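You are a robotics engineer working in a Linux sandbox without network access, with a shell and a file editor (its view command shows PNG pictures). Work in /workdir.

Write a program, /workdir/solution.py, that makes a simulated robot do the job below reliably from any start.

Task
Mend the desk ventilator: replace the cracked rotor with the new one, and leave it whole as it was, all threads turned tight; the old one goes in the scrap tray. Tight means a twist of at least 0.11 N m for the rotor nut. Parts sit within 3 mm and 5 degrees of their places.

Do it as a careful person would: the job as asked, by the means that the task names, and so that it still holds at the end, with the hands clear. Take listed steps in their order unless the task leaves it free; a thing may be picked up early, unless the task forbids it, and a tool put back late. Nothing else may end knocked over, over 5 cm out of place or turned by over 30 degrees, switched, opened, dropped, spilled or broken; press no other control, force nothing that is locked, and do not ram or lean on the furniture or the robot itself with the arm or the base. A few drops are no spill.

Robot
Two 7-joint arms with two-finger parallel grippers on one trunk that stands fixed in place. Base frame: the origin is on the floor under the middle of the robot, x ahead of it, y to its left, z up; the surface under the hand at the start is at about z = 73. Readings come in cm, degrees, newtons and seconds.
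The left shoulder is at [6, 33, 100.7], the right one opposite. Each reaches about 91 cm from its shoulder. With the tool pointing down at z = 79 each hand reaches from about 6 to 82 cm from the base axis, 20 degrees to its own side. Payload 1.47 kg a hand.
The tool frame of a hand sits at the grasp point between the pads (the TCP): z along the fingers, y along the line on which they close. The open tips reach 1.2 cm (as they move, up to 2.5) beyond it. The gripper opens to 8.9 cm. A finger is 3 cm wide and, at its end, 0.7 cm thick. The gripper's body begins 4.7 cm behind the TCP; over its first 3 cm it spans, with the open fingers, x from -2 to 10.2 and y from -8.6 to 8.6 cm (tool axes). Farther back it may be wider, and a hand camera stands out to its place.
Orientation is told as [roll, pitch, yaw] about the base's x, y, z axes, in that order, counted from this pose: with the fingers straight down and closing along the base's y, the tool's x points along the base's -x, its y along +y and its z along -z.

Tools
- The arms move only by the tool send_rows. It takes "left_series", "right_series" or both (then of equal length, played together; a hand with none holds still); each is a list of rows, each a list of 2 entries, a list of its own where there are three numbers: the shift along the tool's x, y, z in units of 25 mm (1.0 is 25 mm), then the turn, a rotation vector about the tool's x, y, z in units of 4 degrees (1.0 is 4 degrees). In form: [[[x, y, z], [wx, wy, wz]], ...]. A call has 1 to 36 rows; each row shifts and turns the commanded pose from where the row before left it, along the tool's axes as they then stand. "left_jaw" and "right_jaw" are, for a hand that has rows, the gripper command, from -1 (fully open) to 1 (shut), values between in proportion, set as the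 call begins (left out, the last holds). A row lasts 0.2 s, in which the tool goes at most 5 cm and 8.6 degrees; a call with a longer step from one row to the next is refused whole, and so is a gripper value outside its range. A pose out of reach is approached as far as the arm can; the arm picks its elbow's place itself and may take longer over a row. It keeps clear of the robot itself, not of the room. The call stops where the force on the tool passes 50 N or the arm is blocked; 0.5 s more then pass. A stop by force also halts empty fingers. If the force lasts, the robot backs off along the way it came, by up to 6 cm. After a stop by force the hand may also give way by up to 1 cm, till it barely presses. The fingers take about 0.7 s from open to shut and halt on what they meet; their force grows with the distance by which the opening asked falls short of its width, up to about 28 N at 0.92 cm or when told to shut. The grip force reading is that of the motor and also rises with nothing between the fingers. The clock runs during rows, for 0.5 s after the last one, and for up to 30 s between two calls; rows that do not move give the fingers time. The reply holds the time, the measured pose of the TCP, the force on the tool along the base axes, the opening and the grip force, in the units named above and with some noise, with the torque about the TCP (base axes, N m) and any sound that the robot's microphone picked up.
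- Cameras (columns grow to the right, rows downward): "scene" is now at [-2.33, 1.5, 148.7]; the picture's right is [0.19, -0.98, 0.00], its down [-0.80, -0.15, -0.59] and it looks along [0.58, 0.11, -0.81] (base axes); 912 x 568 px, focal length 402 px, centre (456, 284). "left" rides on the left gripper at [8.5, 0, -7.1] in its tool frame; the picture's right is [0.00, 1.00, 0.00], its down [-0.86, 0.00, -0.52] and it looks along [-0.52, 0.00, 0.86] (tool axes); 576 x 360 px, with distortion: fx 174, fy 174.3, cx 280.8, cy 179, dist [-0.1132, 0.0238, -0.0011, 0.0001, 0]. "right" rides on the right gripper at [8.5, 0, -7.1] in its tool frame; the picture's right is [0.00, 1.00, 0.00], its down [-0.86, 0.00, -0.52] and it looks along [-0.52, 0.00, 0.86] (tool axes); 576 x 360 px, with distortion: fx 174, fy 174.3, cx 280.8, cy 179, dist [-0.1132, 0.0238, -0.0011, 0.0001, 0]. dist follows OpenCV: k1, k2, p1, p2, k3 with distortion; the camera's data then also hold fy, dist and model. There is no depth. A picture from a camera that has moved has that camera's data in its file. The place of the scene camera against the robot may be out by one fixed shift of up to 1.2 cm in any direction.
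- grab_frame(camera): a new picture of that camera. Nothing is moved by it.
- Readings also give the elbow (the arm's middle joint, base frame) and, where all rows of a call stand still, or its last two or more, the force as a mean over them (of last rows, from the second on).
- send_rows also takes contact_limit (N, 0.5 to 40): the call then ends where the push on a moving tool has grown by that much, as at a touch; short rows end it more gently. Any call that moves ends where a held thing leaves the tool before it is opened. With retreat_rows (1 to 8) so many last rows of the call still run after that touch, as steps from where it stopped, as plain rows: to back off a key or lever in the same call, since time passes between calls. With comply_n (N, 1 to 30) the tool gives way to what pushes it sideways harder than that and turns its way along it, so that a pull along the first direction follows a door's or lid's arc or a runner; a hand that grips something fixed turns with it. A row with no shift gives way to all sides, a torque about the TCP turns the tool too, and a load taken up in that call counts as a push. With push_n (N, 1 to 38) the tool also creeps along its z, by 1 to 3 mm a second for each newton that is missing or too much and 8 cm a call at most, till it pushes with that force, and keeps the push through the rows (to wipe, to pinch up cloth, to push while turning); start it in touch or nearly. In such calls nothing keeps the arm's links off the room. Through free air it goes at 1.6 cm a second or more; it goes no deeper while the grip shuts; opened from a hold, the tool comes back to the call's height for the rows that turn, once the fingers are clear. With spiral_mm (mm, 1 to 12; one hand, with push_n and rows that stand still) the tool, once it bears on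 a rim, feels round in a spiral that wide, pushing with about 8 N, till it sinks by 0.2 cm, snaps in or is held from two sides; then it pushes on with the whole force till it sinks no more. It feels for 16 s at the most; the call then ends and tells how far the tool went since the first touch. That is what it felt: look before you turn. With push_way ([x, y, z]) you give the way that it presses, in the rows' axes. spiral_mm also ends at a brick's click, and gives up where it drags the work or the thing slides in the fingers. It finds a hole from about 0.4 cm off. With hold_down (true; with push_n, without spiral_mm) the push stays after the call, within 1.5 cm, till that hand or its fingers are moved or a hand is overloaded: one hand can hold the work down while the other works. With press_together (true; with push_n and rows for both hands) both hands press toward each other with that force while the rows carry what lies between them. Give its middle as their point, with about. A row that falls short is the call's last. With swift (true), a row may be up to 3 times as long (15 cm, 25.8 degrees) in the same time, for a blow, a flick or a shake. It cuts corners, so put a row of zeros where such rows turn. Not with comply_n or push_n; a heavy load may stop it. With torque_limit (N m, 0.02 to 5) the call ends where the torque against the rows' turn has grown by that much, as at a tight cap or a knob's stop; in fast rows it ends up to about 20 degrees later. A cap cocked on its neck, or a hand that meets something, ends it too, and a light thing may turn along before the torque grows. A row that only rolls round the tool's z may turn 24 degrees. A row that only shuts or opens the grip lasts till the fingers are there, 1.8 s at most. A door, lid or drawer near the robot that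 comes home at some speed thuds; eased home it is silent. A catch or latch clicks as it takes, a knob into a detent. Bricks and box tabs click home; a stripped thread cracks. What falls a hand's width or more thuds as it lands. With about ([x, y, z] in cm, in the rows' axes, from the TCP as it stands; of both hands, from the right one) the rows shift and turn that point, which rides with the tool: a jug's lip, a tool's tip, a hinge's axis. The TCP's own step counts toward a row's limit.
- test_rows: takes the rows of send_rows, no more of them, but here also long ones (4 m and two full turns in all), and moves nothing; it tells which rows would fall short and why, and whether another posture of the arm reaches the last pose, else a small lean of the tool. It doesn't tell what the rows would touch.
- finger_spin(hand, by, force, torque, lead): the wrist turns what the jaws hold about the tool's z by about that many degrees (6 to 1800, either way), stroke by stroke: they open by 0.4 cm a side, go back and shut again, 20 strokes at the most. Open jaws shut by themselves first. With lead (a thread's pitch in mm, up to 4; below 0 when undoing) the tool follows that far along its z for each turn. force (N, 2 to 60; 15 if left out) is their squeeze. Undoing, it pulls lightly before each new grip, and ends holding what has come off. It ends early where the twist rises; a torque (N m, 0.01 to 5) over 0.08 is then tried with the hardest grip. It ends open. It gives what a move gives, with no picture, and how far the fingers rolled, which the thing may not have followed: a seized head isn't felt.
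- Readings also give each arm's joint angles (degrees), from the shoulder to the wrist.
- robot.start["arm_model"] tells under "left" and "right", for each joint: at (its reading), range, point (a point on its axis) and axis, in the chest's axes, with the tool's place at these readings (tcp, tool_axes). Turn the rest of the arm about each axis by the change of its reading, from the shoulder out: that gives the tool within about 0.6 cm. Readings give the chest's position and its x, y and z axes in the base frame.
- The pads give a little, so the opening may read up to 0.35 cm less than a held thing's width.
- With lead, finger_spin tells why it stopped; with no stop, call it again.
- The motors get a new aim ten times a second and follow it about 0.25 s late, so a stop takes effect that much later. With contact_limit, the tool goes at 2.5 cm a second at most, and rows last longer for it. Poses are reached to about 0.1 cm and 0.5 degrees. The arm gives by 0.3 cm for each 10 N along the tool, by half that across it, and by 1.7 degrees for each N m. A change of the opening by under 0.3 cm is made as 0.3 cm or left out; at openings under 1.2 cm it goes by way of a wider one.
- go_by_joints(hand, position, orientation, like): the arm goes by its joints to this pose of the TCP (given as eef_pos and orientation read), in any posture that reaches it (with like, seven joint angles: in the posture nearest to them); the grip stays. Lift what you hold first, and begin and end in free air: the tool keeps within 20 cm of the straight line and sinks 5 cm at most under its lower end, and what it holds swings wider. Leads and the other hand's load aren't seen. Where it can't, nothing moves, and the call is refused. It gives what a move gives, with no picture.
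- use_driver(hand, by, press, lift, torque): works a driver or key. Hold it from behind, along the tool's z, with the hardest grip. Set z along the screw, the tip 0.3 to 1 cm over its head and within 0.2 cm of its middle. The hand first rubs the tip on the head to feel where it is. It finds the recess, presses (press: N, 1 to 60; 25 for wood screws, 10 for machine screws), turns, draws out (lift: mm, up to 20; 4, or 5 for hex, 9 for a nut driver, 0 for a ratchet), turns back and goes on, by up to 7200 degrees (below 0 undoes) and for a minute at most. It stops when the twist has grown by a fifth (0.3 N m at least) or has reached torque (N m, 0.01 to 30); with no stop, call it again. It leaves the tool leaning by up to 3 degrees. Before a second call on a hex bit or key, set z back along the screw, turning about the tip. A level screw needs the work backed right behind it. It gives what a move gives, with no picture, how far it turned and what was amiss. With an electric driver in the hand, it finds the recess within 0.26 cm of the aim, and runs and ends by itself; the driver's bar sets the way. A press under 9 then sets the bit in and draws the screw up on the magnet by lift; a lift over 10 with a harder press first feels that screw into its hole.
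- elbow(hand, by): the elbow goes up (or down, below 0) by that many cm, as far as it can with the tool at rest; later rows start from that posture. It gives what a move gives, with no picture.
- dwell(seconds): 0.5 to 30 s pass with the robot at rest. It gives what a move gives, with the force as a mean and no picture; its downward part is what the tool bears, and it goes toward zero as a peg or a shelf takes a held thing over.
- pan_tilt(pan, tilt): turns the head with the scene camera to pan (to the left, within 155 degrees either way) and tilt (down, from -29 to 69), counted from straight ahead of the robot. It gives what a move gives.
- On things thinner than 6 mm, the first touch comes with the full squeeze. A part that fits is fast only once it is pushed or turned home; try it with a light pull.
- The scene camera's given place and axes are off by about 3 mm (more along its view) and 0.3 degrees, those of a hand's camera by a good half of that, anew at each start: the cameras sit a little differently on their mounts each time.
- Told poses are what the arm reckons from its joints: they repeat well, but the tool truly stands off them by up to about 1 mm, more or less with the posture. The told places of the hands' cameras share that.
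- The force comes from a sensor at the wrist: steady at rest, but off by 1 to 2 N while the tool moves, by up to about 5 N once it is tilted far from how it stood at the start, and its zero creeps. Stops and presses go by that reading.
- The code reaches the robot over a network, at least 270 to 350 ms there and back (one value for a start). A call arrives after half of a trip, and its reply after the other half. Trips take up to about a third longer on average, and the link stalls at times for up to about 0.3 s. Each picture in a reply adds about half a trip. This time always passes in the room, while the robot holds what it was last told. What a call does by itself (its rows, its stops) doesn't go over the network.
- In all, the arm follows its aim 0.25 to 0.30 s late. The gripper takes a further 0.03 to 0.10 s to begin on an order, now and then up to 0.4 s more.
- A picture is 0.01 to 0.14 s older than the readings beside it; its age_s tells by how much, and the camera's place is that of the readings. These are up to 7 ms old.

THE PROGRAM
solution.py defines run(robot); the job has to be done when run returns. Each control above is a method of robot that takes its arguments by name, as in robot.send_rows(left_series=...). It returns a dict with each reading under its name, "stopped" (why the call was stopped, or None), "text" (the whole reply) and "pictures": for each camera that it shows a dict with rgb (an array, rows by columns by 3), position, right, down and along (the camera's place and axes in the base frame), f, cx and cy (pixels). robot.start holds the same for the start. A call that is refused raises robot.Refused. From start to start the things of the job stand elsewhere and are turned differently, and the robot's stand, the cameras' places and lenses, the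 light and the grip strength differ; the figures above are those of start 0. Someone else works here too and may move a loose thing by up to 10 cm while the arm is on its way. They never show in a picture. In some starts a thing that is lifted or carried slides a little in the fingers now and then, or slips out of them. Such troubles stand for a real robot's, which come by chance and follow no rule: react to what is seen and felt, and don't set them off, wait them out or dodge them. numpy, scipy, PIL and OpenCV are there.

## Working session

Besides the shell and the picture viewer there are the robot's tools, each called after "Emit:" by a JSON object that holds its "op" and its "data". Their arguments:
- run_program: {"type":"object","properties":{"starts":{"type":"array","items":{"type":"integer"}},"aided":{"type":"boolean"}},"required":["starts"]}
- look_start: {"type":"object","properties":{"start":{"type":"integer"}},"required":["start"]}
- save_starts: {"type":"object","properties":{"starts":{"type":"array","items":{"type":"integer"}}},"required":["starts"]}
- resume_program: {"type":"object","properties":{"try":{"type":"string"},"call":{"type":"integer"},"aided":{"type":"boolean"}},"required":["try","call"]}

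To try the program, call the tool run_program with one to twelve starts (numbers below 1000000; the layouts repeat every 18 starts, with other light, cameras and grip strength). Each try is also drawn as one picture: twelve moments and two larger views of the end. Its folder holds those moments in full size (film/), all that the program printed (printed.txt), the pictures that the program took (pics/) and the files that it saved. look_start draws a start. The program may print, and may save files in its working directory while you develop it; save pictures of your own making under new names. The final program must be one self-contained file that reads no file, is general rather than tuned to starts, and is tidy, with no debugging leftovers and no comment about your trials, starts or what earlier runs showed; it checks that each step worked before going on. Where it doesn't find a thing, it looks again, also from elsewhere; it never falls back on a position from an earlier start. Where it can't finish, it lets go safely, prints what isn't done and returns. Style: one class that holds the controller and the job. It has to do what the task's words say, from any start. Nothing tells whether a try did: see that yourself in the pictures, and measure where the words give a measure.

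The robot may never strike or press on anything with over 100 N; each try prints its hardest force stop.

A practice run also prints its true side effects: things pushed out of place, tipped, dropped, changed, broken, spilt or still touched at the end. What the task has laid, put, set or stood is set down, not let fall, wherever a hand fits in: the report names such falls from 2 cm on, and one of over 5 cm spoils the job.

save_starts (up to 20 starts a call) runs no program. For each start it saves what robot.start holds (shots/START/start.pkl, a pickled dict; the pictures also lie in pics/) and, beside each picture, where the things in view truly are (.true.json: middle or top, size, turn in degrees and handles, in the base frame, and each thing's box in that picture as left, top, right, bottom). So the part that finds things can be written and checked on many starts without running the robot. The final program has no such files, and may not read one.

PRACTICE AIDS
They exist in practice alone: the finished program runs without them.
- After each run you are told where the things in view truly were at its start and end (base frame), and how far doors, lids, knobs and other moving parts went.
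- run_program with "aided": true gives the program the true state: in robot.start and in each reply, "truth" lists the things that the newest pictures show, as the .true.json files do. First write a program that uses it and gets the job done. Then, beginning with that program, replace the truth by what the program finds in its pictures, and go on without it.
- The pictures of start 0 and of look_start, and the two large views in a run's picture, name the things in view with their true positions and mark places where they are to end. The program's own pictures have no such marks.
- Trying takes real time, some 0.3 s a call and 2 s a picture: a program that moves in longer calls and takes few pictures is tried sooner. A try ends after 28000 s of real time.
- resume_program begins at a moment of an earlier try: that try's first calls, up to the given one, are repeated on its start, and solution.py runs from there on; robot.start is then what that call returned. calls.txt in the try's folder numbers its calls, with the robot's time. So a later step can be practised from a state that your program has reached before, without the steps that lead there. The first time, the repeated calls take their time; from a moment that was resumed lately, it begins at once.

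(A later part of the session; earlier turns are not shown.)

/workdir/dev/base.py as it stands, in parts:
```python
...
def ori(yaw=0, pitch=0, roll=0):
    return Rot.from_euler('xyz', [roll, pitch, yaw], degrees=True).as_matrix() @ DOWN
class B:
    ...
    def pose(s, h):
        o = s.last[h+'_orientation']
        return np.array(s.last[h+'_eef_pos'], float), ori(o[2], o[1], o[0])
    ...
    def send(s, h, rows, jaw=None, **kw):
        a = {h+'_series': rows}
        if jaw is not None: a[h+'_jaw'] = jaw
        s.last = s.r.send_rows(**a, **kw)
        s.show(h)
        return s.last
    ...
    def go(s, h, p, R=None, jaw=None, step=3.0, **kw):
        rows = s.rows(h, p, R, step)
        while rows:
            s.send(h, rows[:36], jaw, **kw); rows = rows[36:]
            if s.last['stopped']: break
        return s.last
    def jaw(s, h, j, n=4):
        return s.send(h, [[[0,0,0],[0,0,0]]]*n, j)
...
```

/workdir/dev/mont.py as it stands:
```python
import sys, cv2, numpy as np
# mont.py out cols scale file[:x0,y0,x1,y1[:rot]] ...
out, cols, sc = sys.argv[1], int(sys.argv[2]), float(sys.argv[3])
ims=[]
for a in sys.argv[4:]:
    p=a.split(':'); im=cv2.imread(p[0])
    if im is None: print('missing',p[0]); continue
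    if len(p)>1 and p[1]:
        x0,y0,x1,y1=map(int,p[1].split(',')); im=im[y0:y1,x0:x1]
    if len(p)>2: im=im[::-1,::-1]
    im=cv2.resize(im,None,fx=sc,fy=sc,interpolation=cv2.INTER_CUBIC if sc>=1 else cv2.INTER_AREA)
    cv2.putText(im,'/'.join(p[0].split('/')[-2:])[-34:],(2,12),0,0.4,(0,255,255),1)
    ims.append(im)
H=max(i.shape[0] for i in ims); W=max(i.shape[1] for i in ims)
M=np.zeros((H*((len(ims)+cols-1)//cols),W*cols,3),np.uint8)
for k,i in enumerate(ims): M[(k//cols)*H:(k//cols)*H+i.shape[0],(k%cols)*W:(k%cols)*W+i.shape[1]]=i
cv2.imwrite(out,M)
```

```bash
cd /workdir; R=runs/004_start0; sed -n 2,45p $R/printed.txt | cut -c1-150 | sed 's/ J=.*//'; python3 dev/mont.py /tmp/a.png 3 2.5 $R/v_rotor1.png:160,60,400,290 $R/v_rotor2.png:160,60,400,290 $R/v_rotor3.png:160,60,400,290 $R/v_clip1.png:160,60,400,290 $R/v_clip2.png:100,60,340,290 $R/v_fing.png:160,100,400,330
```

```text
t=5.4 l p=[35.0,-5.07,100.04] o=[-0.1,-0.1,44.9] F=[0.3,0.4,0.0] T=[-0.05,0.04,0.0] gap=8.88 gf=0.0
t=6.6 l p=[34.98,-5.02,100.07] o=[-0.2,-0.1,44.9] F=[0.0,-0.1,0.1] T=[0.01,0.0,0.01] gap=8.88 gf=0.1
t=7.7 l p=[34.98,-5.02,100.07] o=[-0.2,-0.1,44.9] F=[0.1,0.1,-0.2] T=[-0.01,0.01,0.01] gap=8.88 gf=0.0
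t=10.2 l p=[34.95,-4.97,76.47] o=[0.1,-0.1,45.0] F=[0.0,-0.5,-0.1] T=[0.06,0.0,0.01] gap=8.88 gf=0.0
t=11.8 l p=[34.93,-4.95,76.5] o=[0.0,-0.1,45.0] F=[-0.1,0.0,0.1] T=[0.0,-0.01,0.01] gap=8.88 gf=0.0
t=17.7 l p=[34.89,-5.0,74.25] o=[0.0,0.0,45.0] F=[-0.4,0.2,0.8] T=[-0.01,-0.04,0.0] gap=8.88 gf=0.0
    ["stopped in row 26 (left hand): the force on the tool changed by as much as was asked; the commanded pose now lies on the row's line, as far alon
t=19.2 l p=[34.9,-5.01,74.26] o=[0.0,-0.1,45.0] F=[-0.3,0.0,0.6] T=[0.0,-0.03,0.0] gap=8.88 gf=0.0
t=20.9 l p=[35.03,-4.97,76.45] o=[0.0,-0.1,45.0] F=[-0.1,-0.1,0.1] T=[0.02,-0.02,0.0] gap=6.67 gf=0.0
t=22.5 l p=[35.03,-4.97,76.44] o=[0.0,-0.1,45.0] F=[-0.1,0.1,0.1] T=[-0.01,-0.01,0.01] gap=6.67 gf=0.0
t=27.1 l p=[35.08,-5.01,74.99] o=[0.0,0.0,45.0] F=[-0.1,0.1,0.7] T=[0.0,0.0,0.01] gap=6.67 gf=0.0
    ["stopped in row 19 (left hand): the force on the tool changed by as much as was asked; the commanded pose now lies on the row's line, as far alon
t=28.6 l p=[35.08,-5.01,74.99] o=[0.0,0.0,45.0] F=[-0.3,0.0,0.7] T=[0.0,-0.02,0.0] gap=6.67 gf=0.1
t=29.7 l p=[34.93,-4.93,76.48] o=[0.3,0.4,45.0] F=[-0.2,0.1,-0.1] T=[-0.01,-0.02,0.0] gap=4.49 gf=0.2
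t=31.3 l p=[34.94,-4.97,76.48] o=[0.3,0.4,45.0] F=[-0.2,0.0,0.0] T=[0.0,-0.03,0.0] gap=4.49 gf=0.0
t=35.1 l p=[34.97,-4.99,75.38] o=[0.1,0.2,45.1] F=[0.0,0.0,0.5] T=[0.0,-0.01,0.0] gap=4.49 gf=0.1
    ["stopped in row 15 (left hand): the force on the tool changed by as much as was asked; the commanded pose now lies on the row's line, as far alon
t=36.7 l p=[34.97,-4.99,75.39] o=[0.1,0.3,45.1] F=[0.1,-0.2,0.3] T=[0.04,0.01,0.0] gap=4.49 gf=0.1
t=38.4 l p=[34.98,-4.93,76.46] o=[-0.1,-0.2,45.1] F=[0.1,0.0,0.1] T=[0.0,0.02,0.0] gap=3.08 gf=0.1
t=39.9 l p=[34.98,-4.93,76.46] o=[-0.1,-0.2,45.1] F=[0.2,0.0,0.2] T=[-0.01,0.02,0.01] gap=3.08 gf=0.0
t=43.2 l p=[34.98,-4.98,75.5] o=[-0.1,-0.1,45.1] F=[0.0,0.2,0.7] T=[-0.02,-0.01,0.01] gap=3.08 gf=0.0
    ["stopped in row 12 (left hand): the force on the tool changed by as much as was asked; the commanded pose now lies on the row's line, as far alon
t=44.7 l p=[34.98,-4.98,75.5] o=[-0.1,-0.2,45.1] F=[-0.1,0.3,0.3] T=[-0.02,0.0,0.01] gap=3.08 gf=0.1
t=46.4 l p=[35.01,-4.98,76.52] o=[0.1,0.3,44.6] F=[-0.1,-0.1,0.1] T=[0.01,-0.01,0.01] gap=2.21 gf=0.0
t=48.0 l p=[35.01,-4.98,76.52] o=[0.1,0.3,44.6] F=[-0.1,-0.1,0.0] T=[0.0,-0.01,0.0] gap=2.21 gf=0.0
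t=51.2 l p=[34.99,-5.0,75.57] o=[0.1,0.2,44.6] F=[-0.1,0.2,0.7] T=[-0.02,0.0,0.01] gap=2.21 gf=0.0
    ["stopped in row 12 (left hand): the force on the tool changed by as much as was asked; the commanded pose now lies on the row's line, as far alon
t=52.8 l p=[35.0,-5.01,75.58] o=[0.1,0.3,44.6] F=[0.0,0.1,0.3] T=[-0.01,0.01,0.01] gap=2.21 gf=0.1
t=55.0 l p=[34.98,-5.0,76.46] o=[-0.2,-0.2,45.1] F=[0.0,0.0,0.0] T=[0.0,0.0,0.01] gap=1.08 gf=0.0
t=56.6 l p=[34.97,-5.0,76.46] o=[-0.2,-0.2,45.1] F=[0.0,0.1,0.1] T=[-0.02,0.0,0.01] gap=1.08 gf=0.1
t=59.8 l p=[35.02,-4.99,75.55] o=[-0.2,-0.1,45.1] F=[-0.1,0.1,0.2] T=[-0.01,0.0,0.01] gap=1.08 gf=0.1
    ["stopped in row 11 (left hand): the force on the tool changed by as much as was asked; the commanded pose now lies on the row's line, as far alon
t=61.3 l p=[35.01,-4.99,75.55] o=[-0.2,-0.2,45.1] F=[0.1,0.0,0.2] T=[0.01,0.03,0.01] gap=1.08 gf=0.0
t=62.5 l p=[34.99,-4.96,76.45] o=[0.1,0.3,45.1] F=[-0.1,-0.2,0.1] T=[0.02,0.0,0.01] gap=0.0 gf=22.4
t=64.0 l p=[34.99,-4.96,76.45] o=[0.2,0.3,45.1] F=[0.1,0.0,0.1] T=[0.0,0.02,0.01] gap=0.0 gf=22.8
t=67.5 l p=[35.0,-4.99,75.47] o=[0.2,0.2,45.1] F=[0.1,-0.1,0.1] T=[0.01,0.02,0.01] gap=0.0 gf=22.8
    ["stopped in row 13 (left hand): the force on the tool changed by as much as was asked; the commanded pose now lies on the row's line, as far alon
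t=69.0 l p=[35.0,-4.99,75.47] o=[0.2,0.3,45.1] F=[0.2,-0.2,0.1] T=[0.04,0.03,0.01] gap=0.0 gf=22.4
t=71.0 l p=[34.92,-5.04,90.01] o=[-0.1,-0.2,45.2] F=[-0.4,0.2,-0.2] T=[-0.02,-0.05,0.01] gap=8.88 gf=0.1
t=73.3 l p=[40.05,9.98,85.05] o=[0.2,0.0,-0.3] F=[-0.3,0.0,0.1] T=[-0.01,-0.04,0.0] gap=8.88 gf=0.1
t=75.4 l p=[38.23,9.94,78.5] o=[0.2,0.0,-0.1] F=[-0.1,0.1,0.1] T=[-0.03,-0.02,0.01] gap=8.88 gf=0.1
t=77.6 l p=[45.99,10.07,78.96] o=[-0.5,25.2,0.0] F=[0.2,-0.2,0.2] T=[0.01,-0.02,0.02] gap=8.88 gf=0.1
t=80.7 l p=[45.9,9.95,100.04] o=[0.4,-0.2,0.2] F=[0.3,0.0,0.0] T=[0.01,0.04,0.01] gap=8.88 gf=0.1
t=84.2 l p=[59.02,8.78,100.02] o=[-0.1,0.0,89.9] F=[0.3,-0.2,-0.2] T=[0.02,0.05,0.01] gap=8.88 gf=0.1
```

View /tmp/a.png

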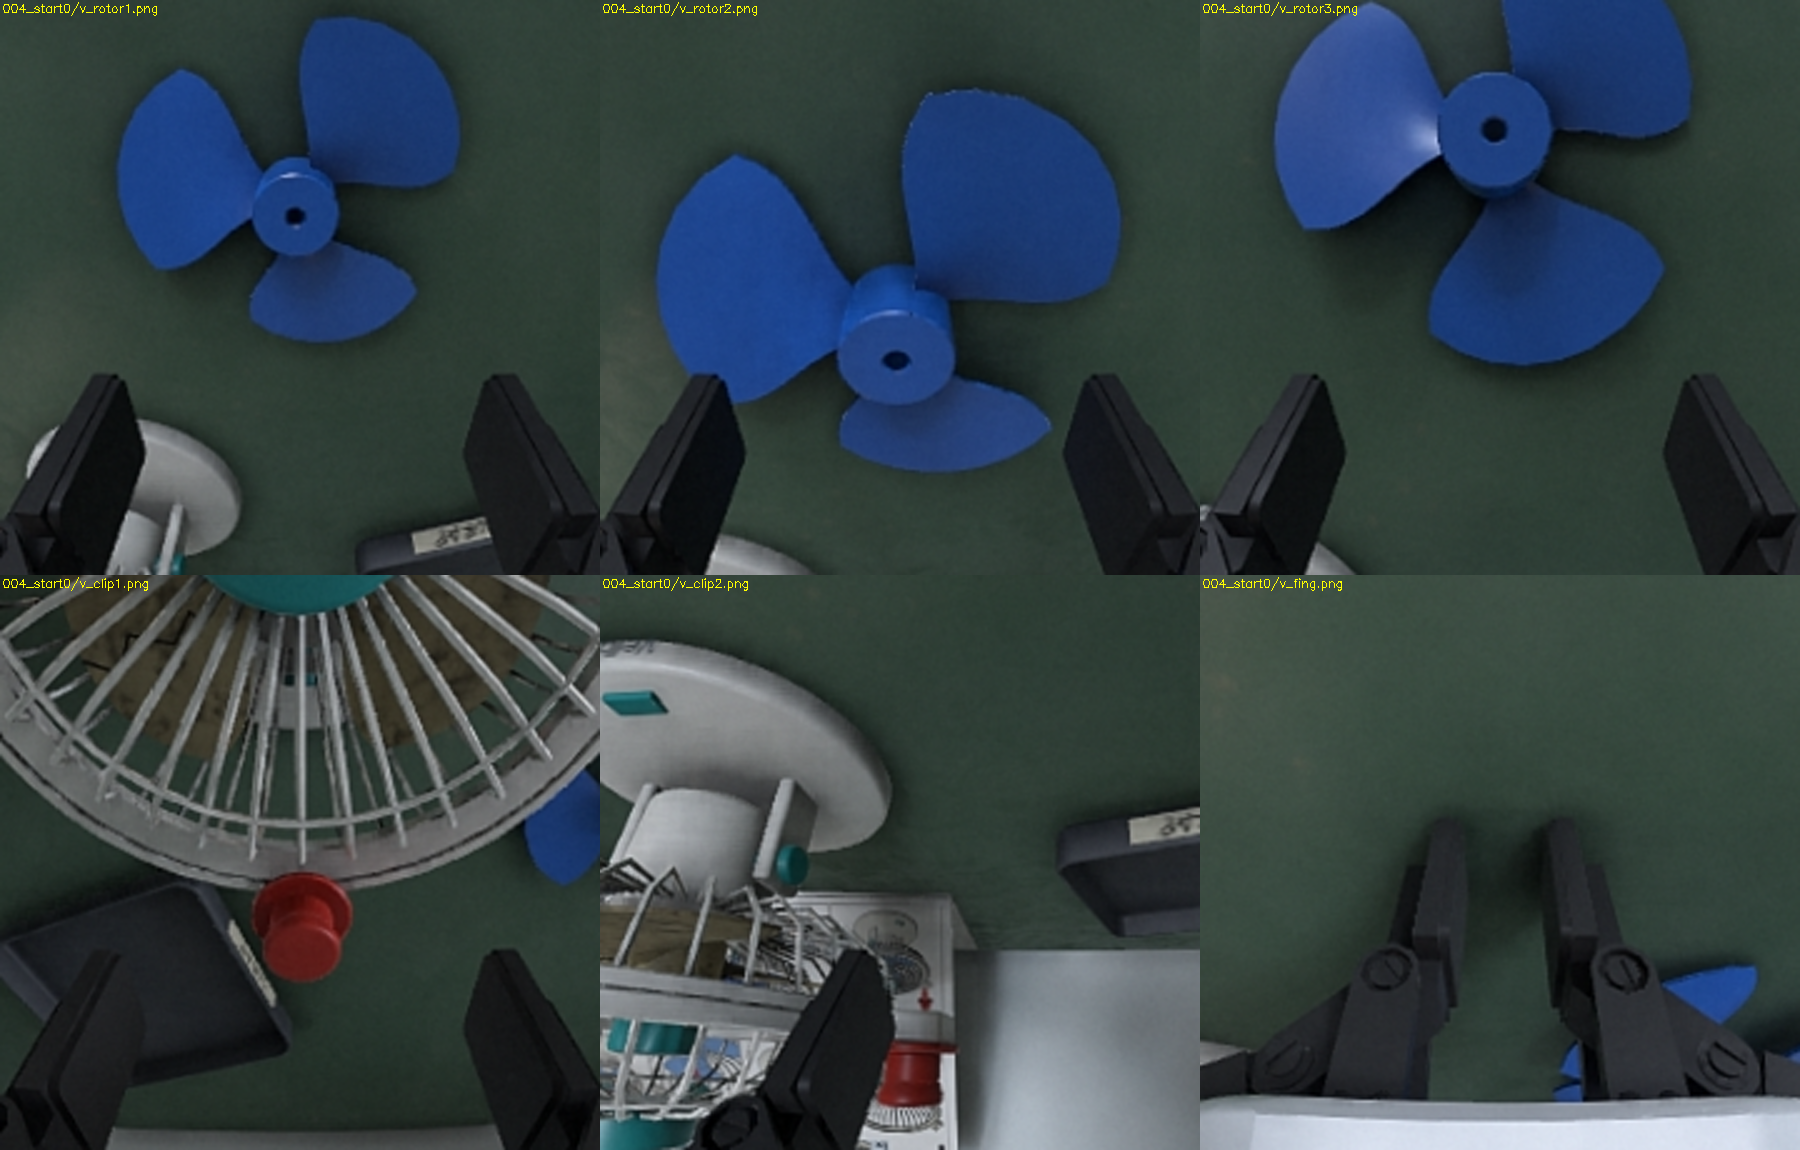

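```bash
cd /workdir; cat >> dev/base.py <<'EOF'
Z=[[0,0,0],[0,0,0]]
def dz(cm, n=1): return [[[0,0,-cm/2.5/n],[0,0,0]]]*n
def J(gap): return 1-gap/4.44
def tr(r, *names):
    for t in r.get('truth') or []:
        if any(n in t['name'] for n in names): print('     *', t['name'], t.get('centre'), t.get('yaw'), t.get('tilt'), t.get('foot_top_z'))
def look(b, name, *names, cam='scene'):
    r = b.r.grab_frame(camera=cam); pic=r['pictures'][cam]
    cv2.imwrite(f'v_{name}.png', pic['rgb'][..., ::-1])
    pickle.dump((pic, {k:v for k,v in b.last.items() if k!='pictures'}, r.get('truth')), open(f'v_{name}.pkl', 'wb'))
    tr(r,*names)
EOF
cat > dev/e3.py <<'EOF'
def run(robot):
    b = B(robot)
    b.go('right', [30,-35,110], ori(0))
    b.go('left', [59,8.8,100], ori(90), jaw=J(4.5))
    b.go('left', [59,8.8,89.3], ori(90), contact_limit=5)
    b.jaw('left', 1, 5)
    look(b,'g0','clip','vent',cam='left')
    for i in range(14):
        b.send('left', dz(0.1)+[Z,Z])
        if i%3==2: look(b,f'p{i}','clip','vent',cam='left')
    b.send('left', dz(3,6))
    look(b,'g1','clip','vent',cam='left')
    look(b,'g2','clip','vent')
EOF
cat dev/base.py dev/e3.py > solution.py
```

```text
(no output)
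```

Emit:
{"op": "run_program", "data": {"starts": [0], "aided": true}}

```text
start 0: the program ran to its end; ended at 42 s after 26 calls; force stops 0; side effects: cf body was pushed out of place; cf clip is still touched; picture: runs/005_start0/film.png
truly, at the start (base frame, cm): new rotor middle [38.2, 9.9, 74.4], turned 17.0 degrees; front guard middle [59.0, -2.0, 87.9], turned -90.0 degrees; rotor nut middle [59.0, -2.0, 86.0], turned -90.0 degrees; guard clip middle [59.0, 8.8, 87.2], turned -90.0 degrees; guard clip middle [59.0, -12.8, 87.2], turned -90.0 degrees; cracked rotor middle [59.0, -2.6, 83.6], turned -90.0 degrees; scrap top [71.0, 25.2, 73.4], turned -70.0 degrees; herring can middle [53.7, -26.3, 77.8], turned -56.0 degrees; desk ventilator middle [59.0, -2.0, 80.1], turned -90.0 degrees
truly, at the end (base frame, cm): new rotor middle [38.2, 9.9, 74.4], turned 17.0 degrees; front guard middle [59.0, -1.6, 89.4], turned -89.0 degrees; rotor nut middle [59.0, -1.1, 87.5], turned -89.0 degrees; guard clip middle [58.9, 9.0, 91.5], turned -92.0 degrees; guard clip middle [59.2, -11.8, 85.8], turned -89.0 degrees; cracked rotor middle [59.0, -1.0, 85.0], turned -89.0 degrees; scrap top [71.0, 25.2, 73.4], turned -70.0 degrees; desk ventilator middle [58.9, 0.5, 81.9], turned -89.0 degrees; scrap tray middle [71.0, 25.2, 74.4], turned -70.0 degrees; leaflet middle [86.3, -16.3, 86.3], turned -92.0 degrees; tomato paste can middle [62.0, -26.3, 77.8], turned -100.0 degrees; herring can middle [53.7, -26.3, 77.8], turned -56.0 degrees; tomato paste can middle [53.7, -34.6, 77.8], turned -73.0 degrees; herring can middle [70.3, -26.3, 77.8], turned -140.0 degrees; card tray middle [62.0, -30.5, 74.7], turned -90.0 degrees
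.8, 87.2] -90.0 0 [86.1, 88.2]
     * desk ventilator [59.0, -2.0, 80.2] -90.0 0 [73.0, 87.4]
t=21.8 l p=[58.95,8.71,89.56] o=[0.2,0.2,90.3] F=[0.1,-2.3,-7.0] T=[0.09,-0.03,0.03] gap=2.16 gf=27.7 J=[24,25,1,95,0,60,-65]
t=23.4 l p=[58.96,8.7,89.62] o=[0.2,0.3,90.3] F=[0.2,-2.4,-6.8] T=[0.09,-0.04,0.04] gap=2.16 gf=28.3 J=[24,25,1,95,0,60,-65]
t=24.9 l p=[58.96,8.75,89.69] o=[0.2,0.3,90.3] F=[0.1,-2.2,-7.0] T=[0.06,-0.04,0.03] gap=2.16 gf=28.4 J=[23,25,1,95,0,60,-65]
     * guard clip [58.9, 8.8, 87.6] -90.0 1 [86.5, 88.6]
     * guard clip [59.1, -12.8, 87.1] -90.0 1 [86.0, 88.2]
     * desk ventilator [59.0, -1.8, 80.3] -90.0 1 [72.9, 87.7]
t=27.0 l p=[58.93,8.78,89.83] o=[0.2,0.3,90.3] F=[0.1,-2.3,-7.1] T=[0.07,-0.04,0.04] gap=2.16 gf=28.2 J=[23,25,1,95,0,60,-65]
t=28.5 l p=[58.96,8.72,89.88] o=[0.2,0.3,90.3] F=[0.0,-2.1,-7.0] T=[0.06,-0.09,0.02] gap=2.16 gf=28.0 J=[24,25,1,95,0,60,-65]
t=30.0 l p=[58.99,8.67,90.11] o=[0.2,0.1,90.2] F=[-0.1,-1.8,-6.7] T=[0.05,-0.02,0.0] gap=2.16 gf=27.9 J=[24,25,1,95,0,60,-65]
     * guard clip [58.9, 8.8, 87.9] -91.0 2 [86.8, 89.0]
     * guard clip [59.1, -12.8, 87.0] -89.0 2 [85.9, 88.2]
     * desk ventilator [59.0, -1.7, 80.4] -89.0 2 [72.8, 88.1]
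t=32.2 l p=[58.98,8.7,90.12] o=[0.2,0.1,90.3] F=[0.2,-1.9,-6.8] T=[0.06,-0.02,0.03] gap=2.16 gf=27.6 J=[24,25,1,95,0,60,-65]
t=33.7 l p=[58.93,8.72,90.19] o=[0.2,0.1,90.3] F=[0.2,-2.5,-7.4] T=[0.12,0.0,0.02] gap=2.16 gf=27.7 J=[24,25,1,95,0,60,-65]
t=35.2 l p=[58.93,8.79,90.31] o=[0.2,0.1,90.3] F=[0.3,-2.1,-7.1] T=[0.07,-0.01,0.04] gap=2.16 gf=27.9 J=[24,25,1,95,0,61,-65]
     * guard clip [58.9, 8.9, 88.1] -91.0 3 [87.0, 89.3]
     * guard clip [59.1, -12.7, 87.0] -89.0 3 [85.8, 88.1]
     * desk ventilator [58.9, -1.5, 80.5] -89.0 3 [72.7, 88.4]
t=37.3 l p=[58.93,8.72,90.38] o=[0.2,0.1,90.3] F=[0.0,-2.4,-7.2] T=[0.08,-0.07,0.04] gap=2.16 gf=27.9 J=[24,25,1,95,0,61,-65]
t=38.9 l p=[58.93,8.73,90.52] o=[0.2,0.2,90.3] F=[0.0,-2.5,-7.0] T=[0.04,-0.05,0.03] gap=2.21 gf=28.1 J=[23,25,1,94,0,61,-65]
t=41.1 l p=[58.96,8.76,93.69] o=[0.2,0.0,90.2] F=[0.1,-1.8,-7.8] T=[0.1,-0.02,0.02] gap=2.21 gf=27.4 J=[23,23,2,92,0,66,-65]
     * guard clip [58.9, 9.0, 91.5] -92.0 15 [90.0, 93.0]
     * guard clip [59.2, -11.8, 85.8] -89.0 15 [84.3, 87.2]
     * desk ventilator [58.9, 0.5, 81.9] -89.0 15 [71.6, 92.1]
     * guard clip [58.9, 9.0, 91.5] -92.0 15 [90.0, 93.0]
     * guard clip [59.2, -11.8, 85.8] -89.0 15 [84.3, 87.2]
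     * desk ventilator [58.9, 0.5, 81.9] -89.0 15 [71.7, 92.1]
```

```bash
cd /workdir; R=$(ls -d runs/* | tail -1); cut -c1-170 $R/printed.txt | sed 's/ J=.*//'; python3 dev/mont.py /tmp/a.png 3 2.5 $R/v_g0.png:160,60,400,290 $R/v_p11.png:160,60,400,290 $R/v_g1.png:160,60,400,290
```

```text
t=2.6 r p=[29.96,-35.05,109.93] o=[0.0,0.0,0.1] F=[0.0,-0.5,0.0] T=[0.07,0.02,-0.01] gap=8.88 gf=0.0
t=6.1 l p=[59.02,8.79,100.06] o=[-0.2,-0.2,89.9] F=[0.0,-0.2,0.8] T=[0.02,-0.02,0.01] gap=4.53 gf=0.0
t=11.5 l p=[58.99,8.78,89.21] o=[0.2,0.4,90.3] F=[0.0,-0.1,0.2] T=[0.03,0.0,0.01] gap=4.53 gf=0.1
t=13.8 l p=[58.99,8.8,89.3] o=[0.2,0.4,90.3] F=[0.9,0.3,0.5] T=[0.02,-0.04,0.01] gap=2.16 gf=27.9
     * guard clip [58.9, 8.8, 87.2] -90.0 0 [86.1, 88.2]
     * guard clip [59.0, -12.8, 87.2] -90.0 0 [86.1, 88.2]
     * desk ventilator [59.0, -2.0, 80.1] -90.0 0 [73.0, 87.3]
t=16.7 l p=[58.99,8.8,89.3] o=[0.2,0.4,90.3] F=[0.8,-0.3,-1.7] T=[-0.02,-0.06,0.03] gap=2.16 gf=28.3
t=18.2 l p=[58.97,8.75,89.33] o=[0.2,0.3,90.3] F=[-0.1,-0.8,-2.8] T=[0.03,-0.05,0.04] gap=2.16 gf=27.8
t=19.7 l p=[58.96,8.69,89.42] o=[0.2,0.2,90.3] F=[0.3,-2.1,-4.3] T=[0.08,0.0,0.04] gap=2.16 gf=27.8
     * guard clip [58.9, 8.8, 87.3] -90.0 0 [86.2, 88.4]
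     * guard clip [59.0, -12.8, 87.2] -90.0 0 [86.1, 88.2]
     * desk ventilator [59.0, -2.0, 80.2] -90.0 0 [73.0, 87.4]
t=21.8 l p=[58.95,8.71,89.56] o=[0.2,0.2,90.3] F=[0.1,-2.3,-7.0] T=[0.09,-0.03,0.03] gap=2.16 gf=27.7
t=23.4 l p=[58.96,8.7,89.62] o=[0.2,0.3,90.3] F=[0.2,-2.4,-6.8] T=[0.09,-0.04,0.04] gap=2.16 gf=28.3
t=24.9 l p=[58.96,8.75,89.69] o=[0.2,0.3,90.3] F=[0.1,-2.2,-7.0] T=[0.06,-0.04,0.03] gap=2.16 gf=28.4
     * guard clip [58.9, 8.8, 87.6] -90.0 1 [86.5, 88.6]
     * guard clip [59.1, -12.8, 87.1] -90.0 1 [86.0, 88.2]
     * desk ventilator [59.0, -1.8, 80.3] -90.0 1 [72.9, 87.7]
t=27.0 l p=[58.93,8.78,89.83] o=[0.2,0.3,90.3] F=[0.1,-2.3,-7.1] T=[0.07,-0.04,0.04] gap=2.16 gf=28.2
t=28.5 l p=[58.96,8.72,89.88] o=[0.2,0.3,90.3] F=[0.0,-2.1,-7.0] T=[0.06,-0.09,0.02] gap=2.16 gf=28.0
t=30.0 l p=[58.99,8.67,90.11] o=[0.2,0.1,90.2] F=[-0.1,-1.8,-6.7] T=[0.05,-0.02,0.0] gap=2.16 gf=27.9
     * guard clip [58.9, 8.8, 87.9] -91.0 2 [86.8, 89.0]
     * guard clip [59.1, -12.8, 87.0] -89.0 2 [85.9, 88.2]
     * desk ventilator [59.0, -1.7, 80.4] -89.0 2 [72.8, 88.1]
t=32.2 l p=[58.98,8.7,90.12] o=[0.2,0.1,90.3] F=[0.2,-1.9,-6.8] T=[0.06,-0.02,0.03] gap=2.16 gf=27.6
t=33.7 l p=[58.93,8.72,90.19] o=[0.2,0.1,90.3] F=[0.2,-2.5,-7.4] T=[0.12,0.0,0.02] gap=2.16 gf=27.7
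t=35.2 l p=[58.93,8.79,90.31] o=[0.2,0.1,90.3] F=[0.3,-2.1,-7.1] T=[0.07,-0.01,0.04] gap=2.16 gf=27.9
     * guard clip [58.9, 8.9, 88.1] -91.0 3 [87.0, 89.3]
     * guard clip [59.1, -12.7, 87.0] -89.0 3 [85.8, 88.1]
     * desk ventilator [58.9, -1.5, 80.5] -89.0 3 [72.7, 88.4]
t=37.3 l p=[58.93,8.72,90.38] o=[0.2,0.1,90.3] F=[0.0,-2.4,-7.2] T=[0.08,-0.07,0.04] gap=2.16 gf=27.9
t=38.9 l p=[58.93,8.73,90.52] o=[0.2,0.2,90.3] F=[0.0,-2.5,-7.0] T=[0.04,-0.05,0.03] gap=2.21 gf=28.1
t=41.1 l p=[58.96,8.76,93.69] o=[0.2,0.0,90.2] F=[0.1,-1.8,-7.8] T=[0.1,-0.02,0.02] gap=2.21 gf=27.4
     * guard clip [58.9, 9.0, 91.5] -92.0 15 [90.0, 93.0]
     * guard clip [59.2, -11.8, 85.8] -89.0 15 [84.3, 87.2]
     * desk ventilator [58.9, 0.5, 81.9] -89.0 15 [71.6, 92.1]
     * guard clip [58.9, 9.0, 91.5] -92.0 15 [90.0, 93.0]
     * guard clip [59.2, -11.8, 85.8] -89.0 15 [84.3, 87.2]
     * desk ventilator [58.9, 0.5, 81.9] -89.0 15 [71.7, 92.1]
```

View /tmp/a.png

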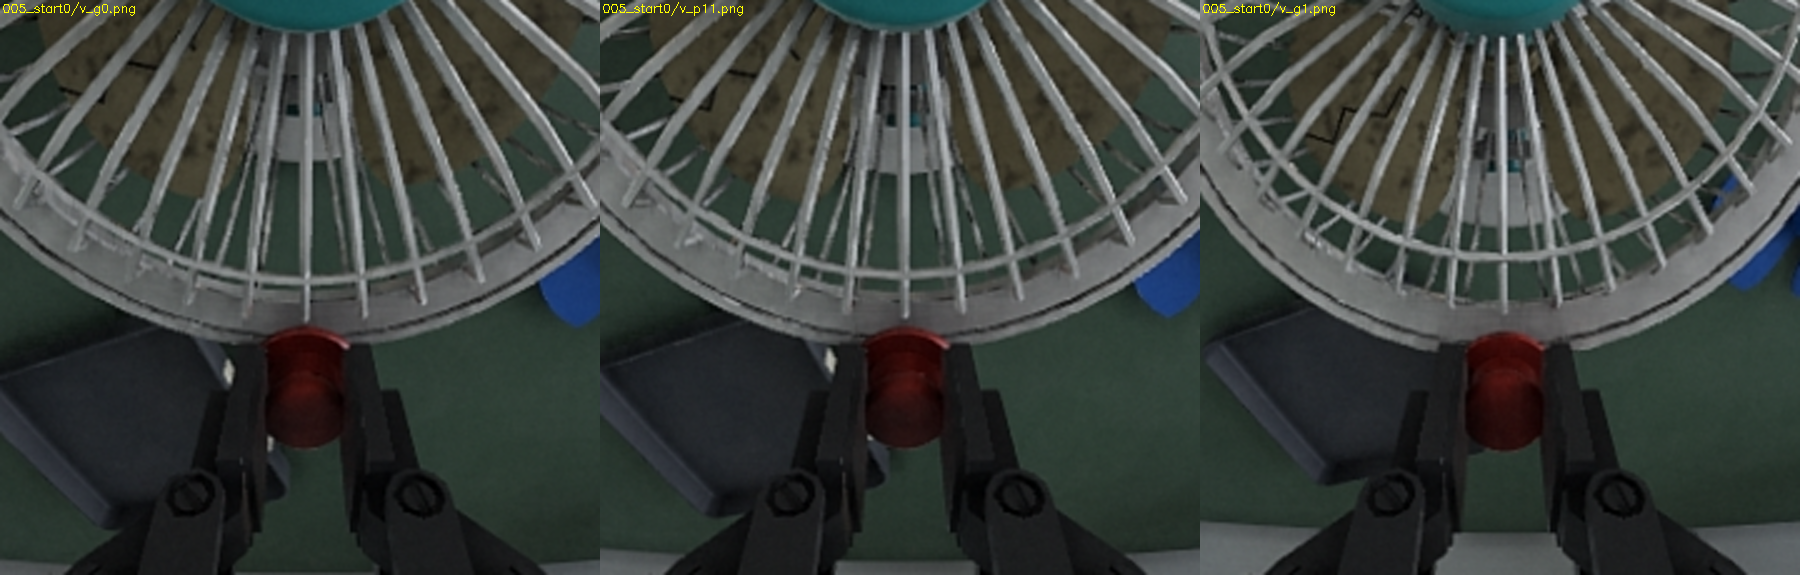

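```bash
cd /workdir; cat >> dev/base.py <<'EOF'
def lean(yaw, tilt, az):
    a=np.radians(az)
    return Rot.from_rotvec(np.radians(tilt)*np.array([-np.sin(a),np.cos(a),0])).as_matrix() @ ori(yaw)
def roll(b,h,deg):
    n=int(np.ceil(abs(deg)/20)); b.send(h,[[[0,0,0],[0,0,-deg/n/4]]]*n)
def T(r,name):
    return [np.array(t['centre']) for t in r['truth'] if t['name']==name]
def hold(b,h,c,N=30):
    s=1 if h=='left' else -1
    R=lean(10*s,25,110*s)
    tip=np.array([c[0],c[1],90.4])
    p=tip-R[:,2]*2.5
    b.go(h,p+[0,0,6],R,jaw=1)
    b.go(h,p+[0,0,1.0],R)
    b.go(h,p+[0,0,-0.6],R,contact_limit=3,step=0.2)
    b.send(h,[Z]*5,push_n=N,push_way=(R.T@[0,0,-1]).tolist(),hold_down=True)
def wz(b,h,cm,n=1):
    R=b.pose(h)[1]; return [[(R.T@[0,0,cm/2.5/n]).tolist(),[0,0,0]]]*n
EOF
cat > dev/e4.py <<'EOF'
def run(robot):
    b = B(robot)
    c = T(robot.start,'front guard')[0]
    b.go('left', [c[0]-12,c[1]+20,102], ori(10), jaw=J(4.5))
    roll(b,'left',260)
    hold(b,'right',c)
    b.go('left', [c[0],c[1]+10.8,96], ori(270))
    look(b,'g00','clip','vent',cam='left')
    b.go('left', [c[0],c[1]+10.8,89.3], ori(270), contact_limit=5)
    b.jaw('left', 1, 5)
    look(b,'g0','clip','vent',cam='left')
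    for i in range(14):
        b.send('left', dz(0.1)+[Z,Z]); print('       rightF', b.last['right_force'], b.last['right_eef_pos'])
        if i%3==2: look(b,f'p{i}','clip','vent',cam='left')
    b.send('left', dz(3,6))
    look(b,'g1','clip','vent',cam='left')
    look(b,'g2','clip','vent')
EOF
cat dev/base.py dev/e4.py > solution.py
```

```text
(no output)
```

Emit:
{"op": "run_program", "data": {"starts": [0], "aided": true}}

```text
start 0: the program ran to its end; ended at 51 s after 32 calls; force stops 0; side effects: cf guard is still touched; cf clip is still touched; picture: runs/006_start0/film.png
truly, at the start (base frame, cm): new rotor middle [38.2, 9.9, 74.4], turned 17.0 degrees; front guard middle [59.0, -2.0, 87.9], turned -90.0 degrees; rotor nut middle [59.0, -2.0, 86.0], turned -90.0 degrees; guard clip middle [59.0, 8.8, 87.2], turned -90.0 degrees; guard clip middle [59.0, -12.8, 87.2], turned -90.0 degrees; cracked rotor middle [59.0, -2.6, 83.6], turned -90.0 degrees; scrap top [71.0, 25.2, 73.4], turned -70.0 degrees; herring can middle [53.7, -26.3, 77.8], turned -56.0 degrees; desk ventilator middle [59.0, -2.0, 80.1], turned -90.0 degrees
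truly, at the end (base frame, cm): new rotor middle [38.2, 9.9, 74.4], turned 17.0 degrees; front guard middle [59.1, -1.9, 87.9], turned -90.0 degrees; rotor nut middle [59.1, -1.9, 86.0], turned -90.0 degrees; guard clip middle [59.0, 8.9, 91.6], turned -90.0 degrees; guard clip middle [59.2, -12.7, 87.2], turned -90.0 degrees; cracked rotor middle [59.2, -2.5, 83.6], turned -90.0 degrees; scrap top [71.0, 25.2, 73.4], turned -70.0 degrees; desk ventilator middle [59.1, -1.9, 80.1], turned -90.0 degrees; tomato paste can middle [62.0, -26.3, 77.8], turned -100.0 degrees; herring can middle [53.7, -26.3, 77.8], turned -56.0 degrees; scrap tray middle [71.0, 25.2, 74.4], turned -70.0 degrees; herring can middle [70.3, -26.3, 77.8], turned -140.0 degrees; leaflet middle [86.3, -16.3, 86.3], turned -92.0 degrees; card tray middle [62.0, -30.5, 74.7], turned -90.0 degrees; tomato paste can middle [62.0, -34.6, 77.8], turned -88.0 degrees; tomato paste can middle [53.7, -34.6, 77.8], turned -73.0 degrees
, 87.2] -90.0 0 [86.1, 88.2]
     * guard clip [59.1, -12.7, 87.2] -90.0 0 [86.1, 88.2]
     * desk ventilator [59.1, -1.9, 80.1] -90.0 0 [73.0, 87.3]
t=35.8 l p=[59.12,8.87,89.23] o=[-0.2,0.0,-89.9] F=[6.0,-3.2,-9.1] T=[-0.07,-0.16,0.04] gap=2.16 gf=28.1 J=[14,26,12,95,-6,60,118]
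       rightF [-10.5, -6.4, 29.8] [58.79, -2.94, 92.76]
t=37.3 l p=[59.11,8.88,89.23] o=[-0.2,0.0,-89.9] F=[6.4,-3.5,-10.4] T=[-0.06,-0.22,0.04] gap=2.16 gf=28.1 J=[14,26,12,95,-6,60,118]
       rightF [-11.3, -6.9, 30.2] [58.79, -2.94, 92.76]
t=38.9 l p=[59.11,8.88,89.23] o=[-0.2,0.0,-89.9] F=[7.2,-3.9,-11.9] T=[-0.07,-0.22,0.04] gap=2.16 gf=27.7 J=[14,26,12,95,-6,60,118]
       rightF [-11.3, -6.9, 30.0] [58.82, -2.91, 92.73]
     * guard clip [59.0, 8.9, 87.2] -90.0 0 [86.1, 88.2]
     * guard clip [59.2, -12.7, 87.2] -90.0 0 [86.1, 88.2]
     * desk ventilator [59.1, -1.9, 80.1] -90.0 0 [73.0, 87.3]
t=41.1 l p=[59.1,8.89,89.23] o=[-0.3,0.1,-89.9] F=[7.2,-2.9,-13.0] T=[-0.06,-0.23,0.02] gap=2.16 gf=28.0 J=[14,26,12,95,-6,60,118]
       rightF [-11.2, -6.8, 30.2] [58.82, -2.91, 92.73]
t=42.6 l p=[59.13,8.8,90.36] o=[0.0,-0.1,-90.0] F=[-0.1,0.0,0.2] T=[-0.01,-0.02,0.01] gap=2.16 gf=28.0 J=[14,26,12,94,-6,61,118]
    ['heard: pop']
       rightF [-9.8, -6.1, 29.3] [58.82, -2.9, 92.73]
t=44.1 l p=[59.14,8.84,90.49] o=[0.0,-0.1,-90.0] F=[-0.1,0.0,0.0] T=[0.0,-0.01,0.0] gap=2.16 gf=28.3 J=[14,26,12,94,-6,61,118]
       rightF [-9.9, -6.1, 29.4] [58.83, -2.89, 92.73]
     * guard clip [59.1, 8.9, 88.4] -90.0 1 [87.4, 89.5]
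     * guard clip [59.2, -12.7, 87.2] -90.0 0 [86.1, 88.2]
     * desk ventilator [59.1, -1.9, 80.1] -90.0 0 [73.0, 87.3]
t=46.1 l p=[59.06,8.82,90.52] o=[0.0,-0.1,-90.0] F=[-0.2,0.2,0.1] T=[-0.04,-0.03,0.0] gap=2.16 gf=27.5 J=[14,25,12,94,-6,61,118]
       rightF [-9.7, -6.0, 29.3] [58.84, -2.89, 92.73]
t=47.7 l p=[59.12,8.86,90.69] o=[0.0,-0.1,-90.0] F=[-0.1,0.2,-0.1] T=[-0.03,-0.01,0.0] gap=2.16 gf=27.8 J=[14,25,12,94,-6,61,118]
       rightF [-9.6, -6.0, 29.2] [58.84, -2.89, 92.73]
t=49.8 l p=[59.09,8.84,93.64] o=[0.0,-0.1,-90.0] F=[-0.1,0.1,0.1] T=[-0.01,-0.01,0.01] gap=2.16 gf=27.7 J=[14,24,12,91,-5,66,118]
     * guard clip [59.0, 8.9, 91.6] -90.0 1 [90.5, 92.7]
     * guard clip [59.2, -12.7, 87.2] -90.0 0 [86.1, 88.2]
     * desk ventilator [59.1, -1.9, 80.1] -90.0 0 [73.0, 87.3]
     * guard clip [59.0, 8.9, 91.6] -90.0 1 [90.5, 92.7]
     * guard clip [59.2, -12.7, 87.2] -90.0 0 [86.1, 88.2]
     * desk ventilator [59.1, -1.9, 80.1] -90.0 0 [73.0, 87.3]
```

```bash
cd /workdir; R=$(ls -d runs/* | tail -1); head -50 $R/printed.txt | cut -c1-220 | grep -v 'clip \[59.0, -12.8'; python3 dev/mont.py /tmp/a.png 2 2 $R/v_g00.png:100,30,460,290 $R/v_g0.png:100,30,460,290 $R/v_g1.png:100,30,460,290 $R/v_g2.png:340,60,700,320
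```

```text
t=1.8 l p=[47.05,17.98,102.1] o=[-0.2,-0.2,10.1] F=[0.0,0.3,0.2] T=[-0.04,-0.01,0.0] gap=4.53 gf=0.1 J=[25,-8,-5,117,-1,71,-149]
t=5.3 l p=[46.99,18.01,102.04] o=[0.0,-0.2,-89.8] F=[-0.2,0.0,0.2] T=[0.0,-0.03,0.0] gap=4.53 gf=0.1 J=[8,-8,11,117,2,71,109]
t=8.4 r p=[58.68,-3.01,98.66] o=[24.8,-4.3,-10.9] F=[0.0,-0.7,-1.7] T=[0.19,-0.02,0.02] gap=0.0 gf=23.1 J=[46,14,-24,103,32,50,-164]
t=9.7 r p=[58.63,-3.02,93.71] o=[24.7,-4.2,-10.9] F=[0.6,-1.0,-1.2] T=[0.2,0.06,0.05] gap=0.0 gf=22.7 J=[45,18,-22,107,36,44,-168]
t=12.0 r p=[58.63,-2.93,92.77] o=[24.7,-4.3,-10.9] F=[0.2,-1.4,-1.0] T=[0.24,0.0,0.03] gap=0.0 gf=22.9 J=[47,19,-24,107,38,43,-170]
    ["stopped in row 7 (right hand): the force on the tool changed by as much as was asked; the commanded pose now lies on the row's line, as far along as the tool got"]
t=13.9 r p=[58.67,-2.94,92.73] o=[25.8,-4.3,-10.8] F=[-12.4,-7.1,29.1] T=[0.32,0.57,0.16] gap=0.0 gf=22.8 J=[46,19,-23,108,39,43,-172]
t=16.1 l p=[59.01,8.76,96.03] o=[-0.1,-0.1,-90.0] F=[-0.1,-0.1,0.1] T=[0.03,0.01,0.01] gap=4.53 gf=0.0 J=[14,23,13,88,-5,69,118]
     * guard clip [59.0, 8.8, 87.2] -90.0 0 [86.1, 88.2]
     * desk ventilator [59.0, -2.0, 80.1] -90.0 0 [73.0, 87.3]
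t=21.1 l p=[59.13,8.86,89.24] o=[-0.1,-0.1,-90.0] F=[-0.2,-0.1,-0.1] T=[0.01,-0.03,0.01] gap=4.53 gf=0.1 J=[14,26,12,95,-6,60,118]
t=23.4 l p=[59.13,8.84,89.22] o=[-0.1,-0.1,-90.0] F=[1.9,-0.8,0.2] T=[0.01,0.02,0.01] gap=2.16 gf=28.2 J=[14,26,12,95,-6,60,118]
     * guard clip [59.1, 8.9, 87.2] -90.0 0 [86.1, 88.2]
     * guard clip [59.1, -12.7, 87.2] -90.0 0 [86.1, 88.2]
     * desk ventilator [59.1, -1.9, 80.1] -90.0 0 [73.0, 87.3]
t=25.6 l p=[59.13,8.85,89.22] o=[-0.1,-0.1,-90.0] F=[3.6,-1.1,-0.2] T=[-0.02,0.0,0.0] gap=2.16 gf=27.4 J=[14,26,12,95,-6,59,118]
       rightF [-11.4, -6.9, 30.0] [58.74, -2.94, 92.76]
t=27.1 l p=[59.13,8.85,89.22] o=[-0.1,-0.1,-89.9] F=[4.1,-1.5,-1.9] T=[-0.03,-0.06,0.01] gap=2.16 gf=27.3 J=[14,26,12,95,-6,59,118]
       rightF [-11.3, -6.8, 30.0] [58.75, -2.94, 92.76]
t=28.6 l p=[59.13,8.85,89.22] o=[-0.1,-0.1,-89.9] F=[5.0,-1.8,-3.5] T=[-0.04,-0.07,0.02] gap=2.16 gf=28.0 J=[14,26,12,95,-6,59,118]
       rightF [-11.1, -6.8, 30.0] [58.76, -2.94, 92.76]
     * guard clip [59.1, 8.9, 87.2] -90.0 0 [86.1, 88.2]
     * guard clip [59.1, -12.7, 87.2] -90.0 0 [86.1, 88.2]
     * desk ventilator [59.1, -1.9, 80.1] -90.0 0 [73.0, 87.3]
t=30.6 l p=[59.12,8.86,89.22] o=[-0.1,-0.1,-89.9] F=[5.9,-2.3,-5.0] T=[-0.06,-0.08,0.04] gap=2.16 gf=27.8 J=[14,26,12,95,-6,59,118]
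       rightF [-10.3, -6.0, 28.1] [58.77, -2.94, 92.76]
t=32.1 l p=[59.12,8.86,89.22] o=[-0.1,-0.1,-89.9] F=[6.5,-2.7,-6.5] T=[-0.04,-0.11,0.04] gap=2.16 gf=27.3 J=[14,26,12,95,-6,59,118]
       rightF [-11.0, -6.9, 30.1] [58.77, -2.94, 92.76]
t=33.6 l p=[59.12,8.87,89.22] o=[-0.2,0.0,-89.9] F=[4.9,-2.7,-7.2] T=[-0.05,-0.16,0.04] gap=2.16 gf=27.8 J=[14,26,12,95,-6,60,118]
       rightF [-10.9, -6.7, 29.9] [58.78, -2.94, 92.76]
     * guard clip [59.1, 8.9, 87.2] -90.0 0 [86.1, 88.2]
     * guard clip [59.1, -12.7, 87.2] -90.0 0 [86.1, 88.2]
     * desk ventilator [59.1, -1.9, 80.1] -90.0 0 [73.0, 87.3]
t=35.8 l p=[59.12,8.87,89.23] o=[-0.2,0.0,-89.9] F=[6.0,-3.2,-9.1] T=[-0.07,-0.16,0.04] gap=2.16 gf=28.1 J=[14,26,12,95,-6,60,118]
       rightF [-10.5, -6.4, 29.8] [58.79, -2.94, 92.76]
t=37.3 l p=[59.11,8.88,89.23] o=[-0.2,0.0,-89.9] F=[6.4,-3.5,-10.4] T=[-0.06,-0.22,0.04] gap=2.16 gf=28.1 J=[14,26,12,95,-6,60,118]
       rightF [-11.3, -6.9, 30.2] [58.79, -2.94, 92.76]
t=38.9 l p=[59.11,8.88,89.23] o=[-0.2,0.0,-89.9] F=[7.2,-3.9,-11.9] T=[-0.07,-0.22,0.04] gap=2.16 gf=27.7 J=[14,26,12,95,-6,60,118]
       rightF [-11.3, -6.9, 30.0] [58.82, -2.91, 92.73]
     * guard clip [59.0, 8.9, 87.2] -90.0 0 [86.1, 88.2]
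     * guard clip [59.2, -12.7, 87.2] -90.0 0 [86.1, 88.2]
     * desk ventilator [59.1, -1.9, 80.1] -90.0 0 [73.0, 87.3]
t=41.1 l p=[59.1,8.89,89.23] o=[-0.3,0.1,-89.9] F=[7.2,-2.9,-13.0] T=[-0.06,-0.23,0.02] gap=2.16 gf=28.0 J=[14,26,12,95,-6,60,118]
       rightF [-11.2, -6.8, 30.2] [58.82, -2.91, 92.73]
t=42.6 l p=[59.13,8.8,90.36] o=[0.0,-0.1,-90.0] F=[-0.1,0.0,0.2] T=[-0.01,-0.02,0.01] gap=2.16 gf=28.0 J=[14,26,12,94,-6,61,118]
    ['heard: pop']
       rightF [-9.8, -6.1, 29.3] [58.82, -2.9, 92.73]
t=44.1 l p=[59.14,8.84,90.49] o=[0.0,-0.1,-90.0] F=[-0.1,0.0,0.0] T=[0.0,-0.01,0.0] gap=2.16 gf=28.3 J=[14,26,12,94,-6,61,118]
       rightF [-9.9, -6.1, 29.4] [58.83, -2.89, 92.73]
```

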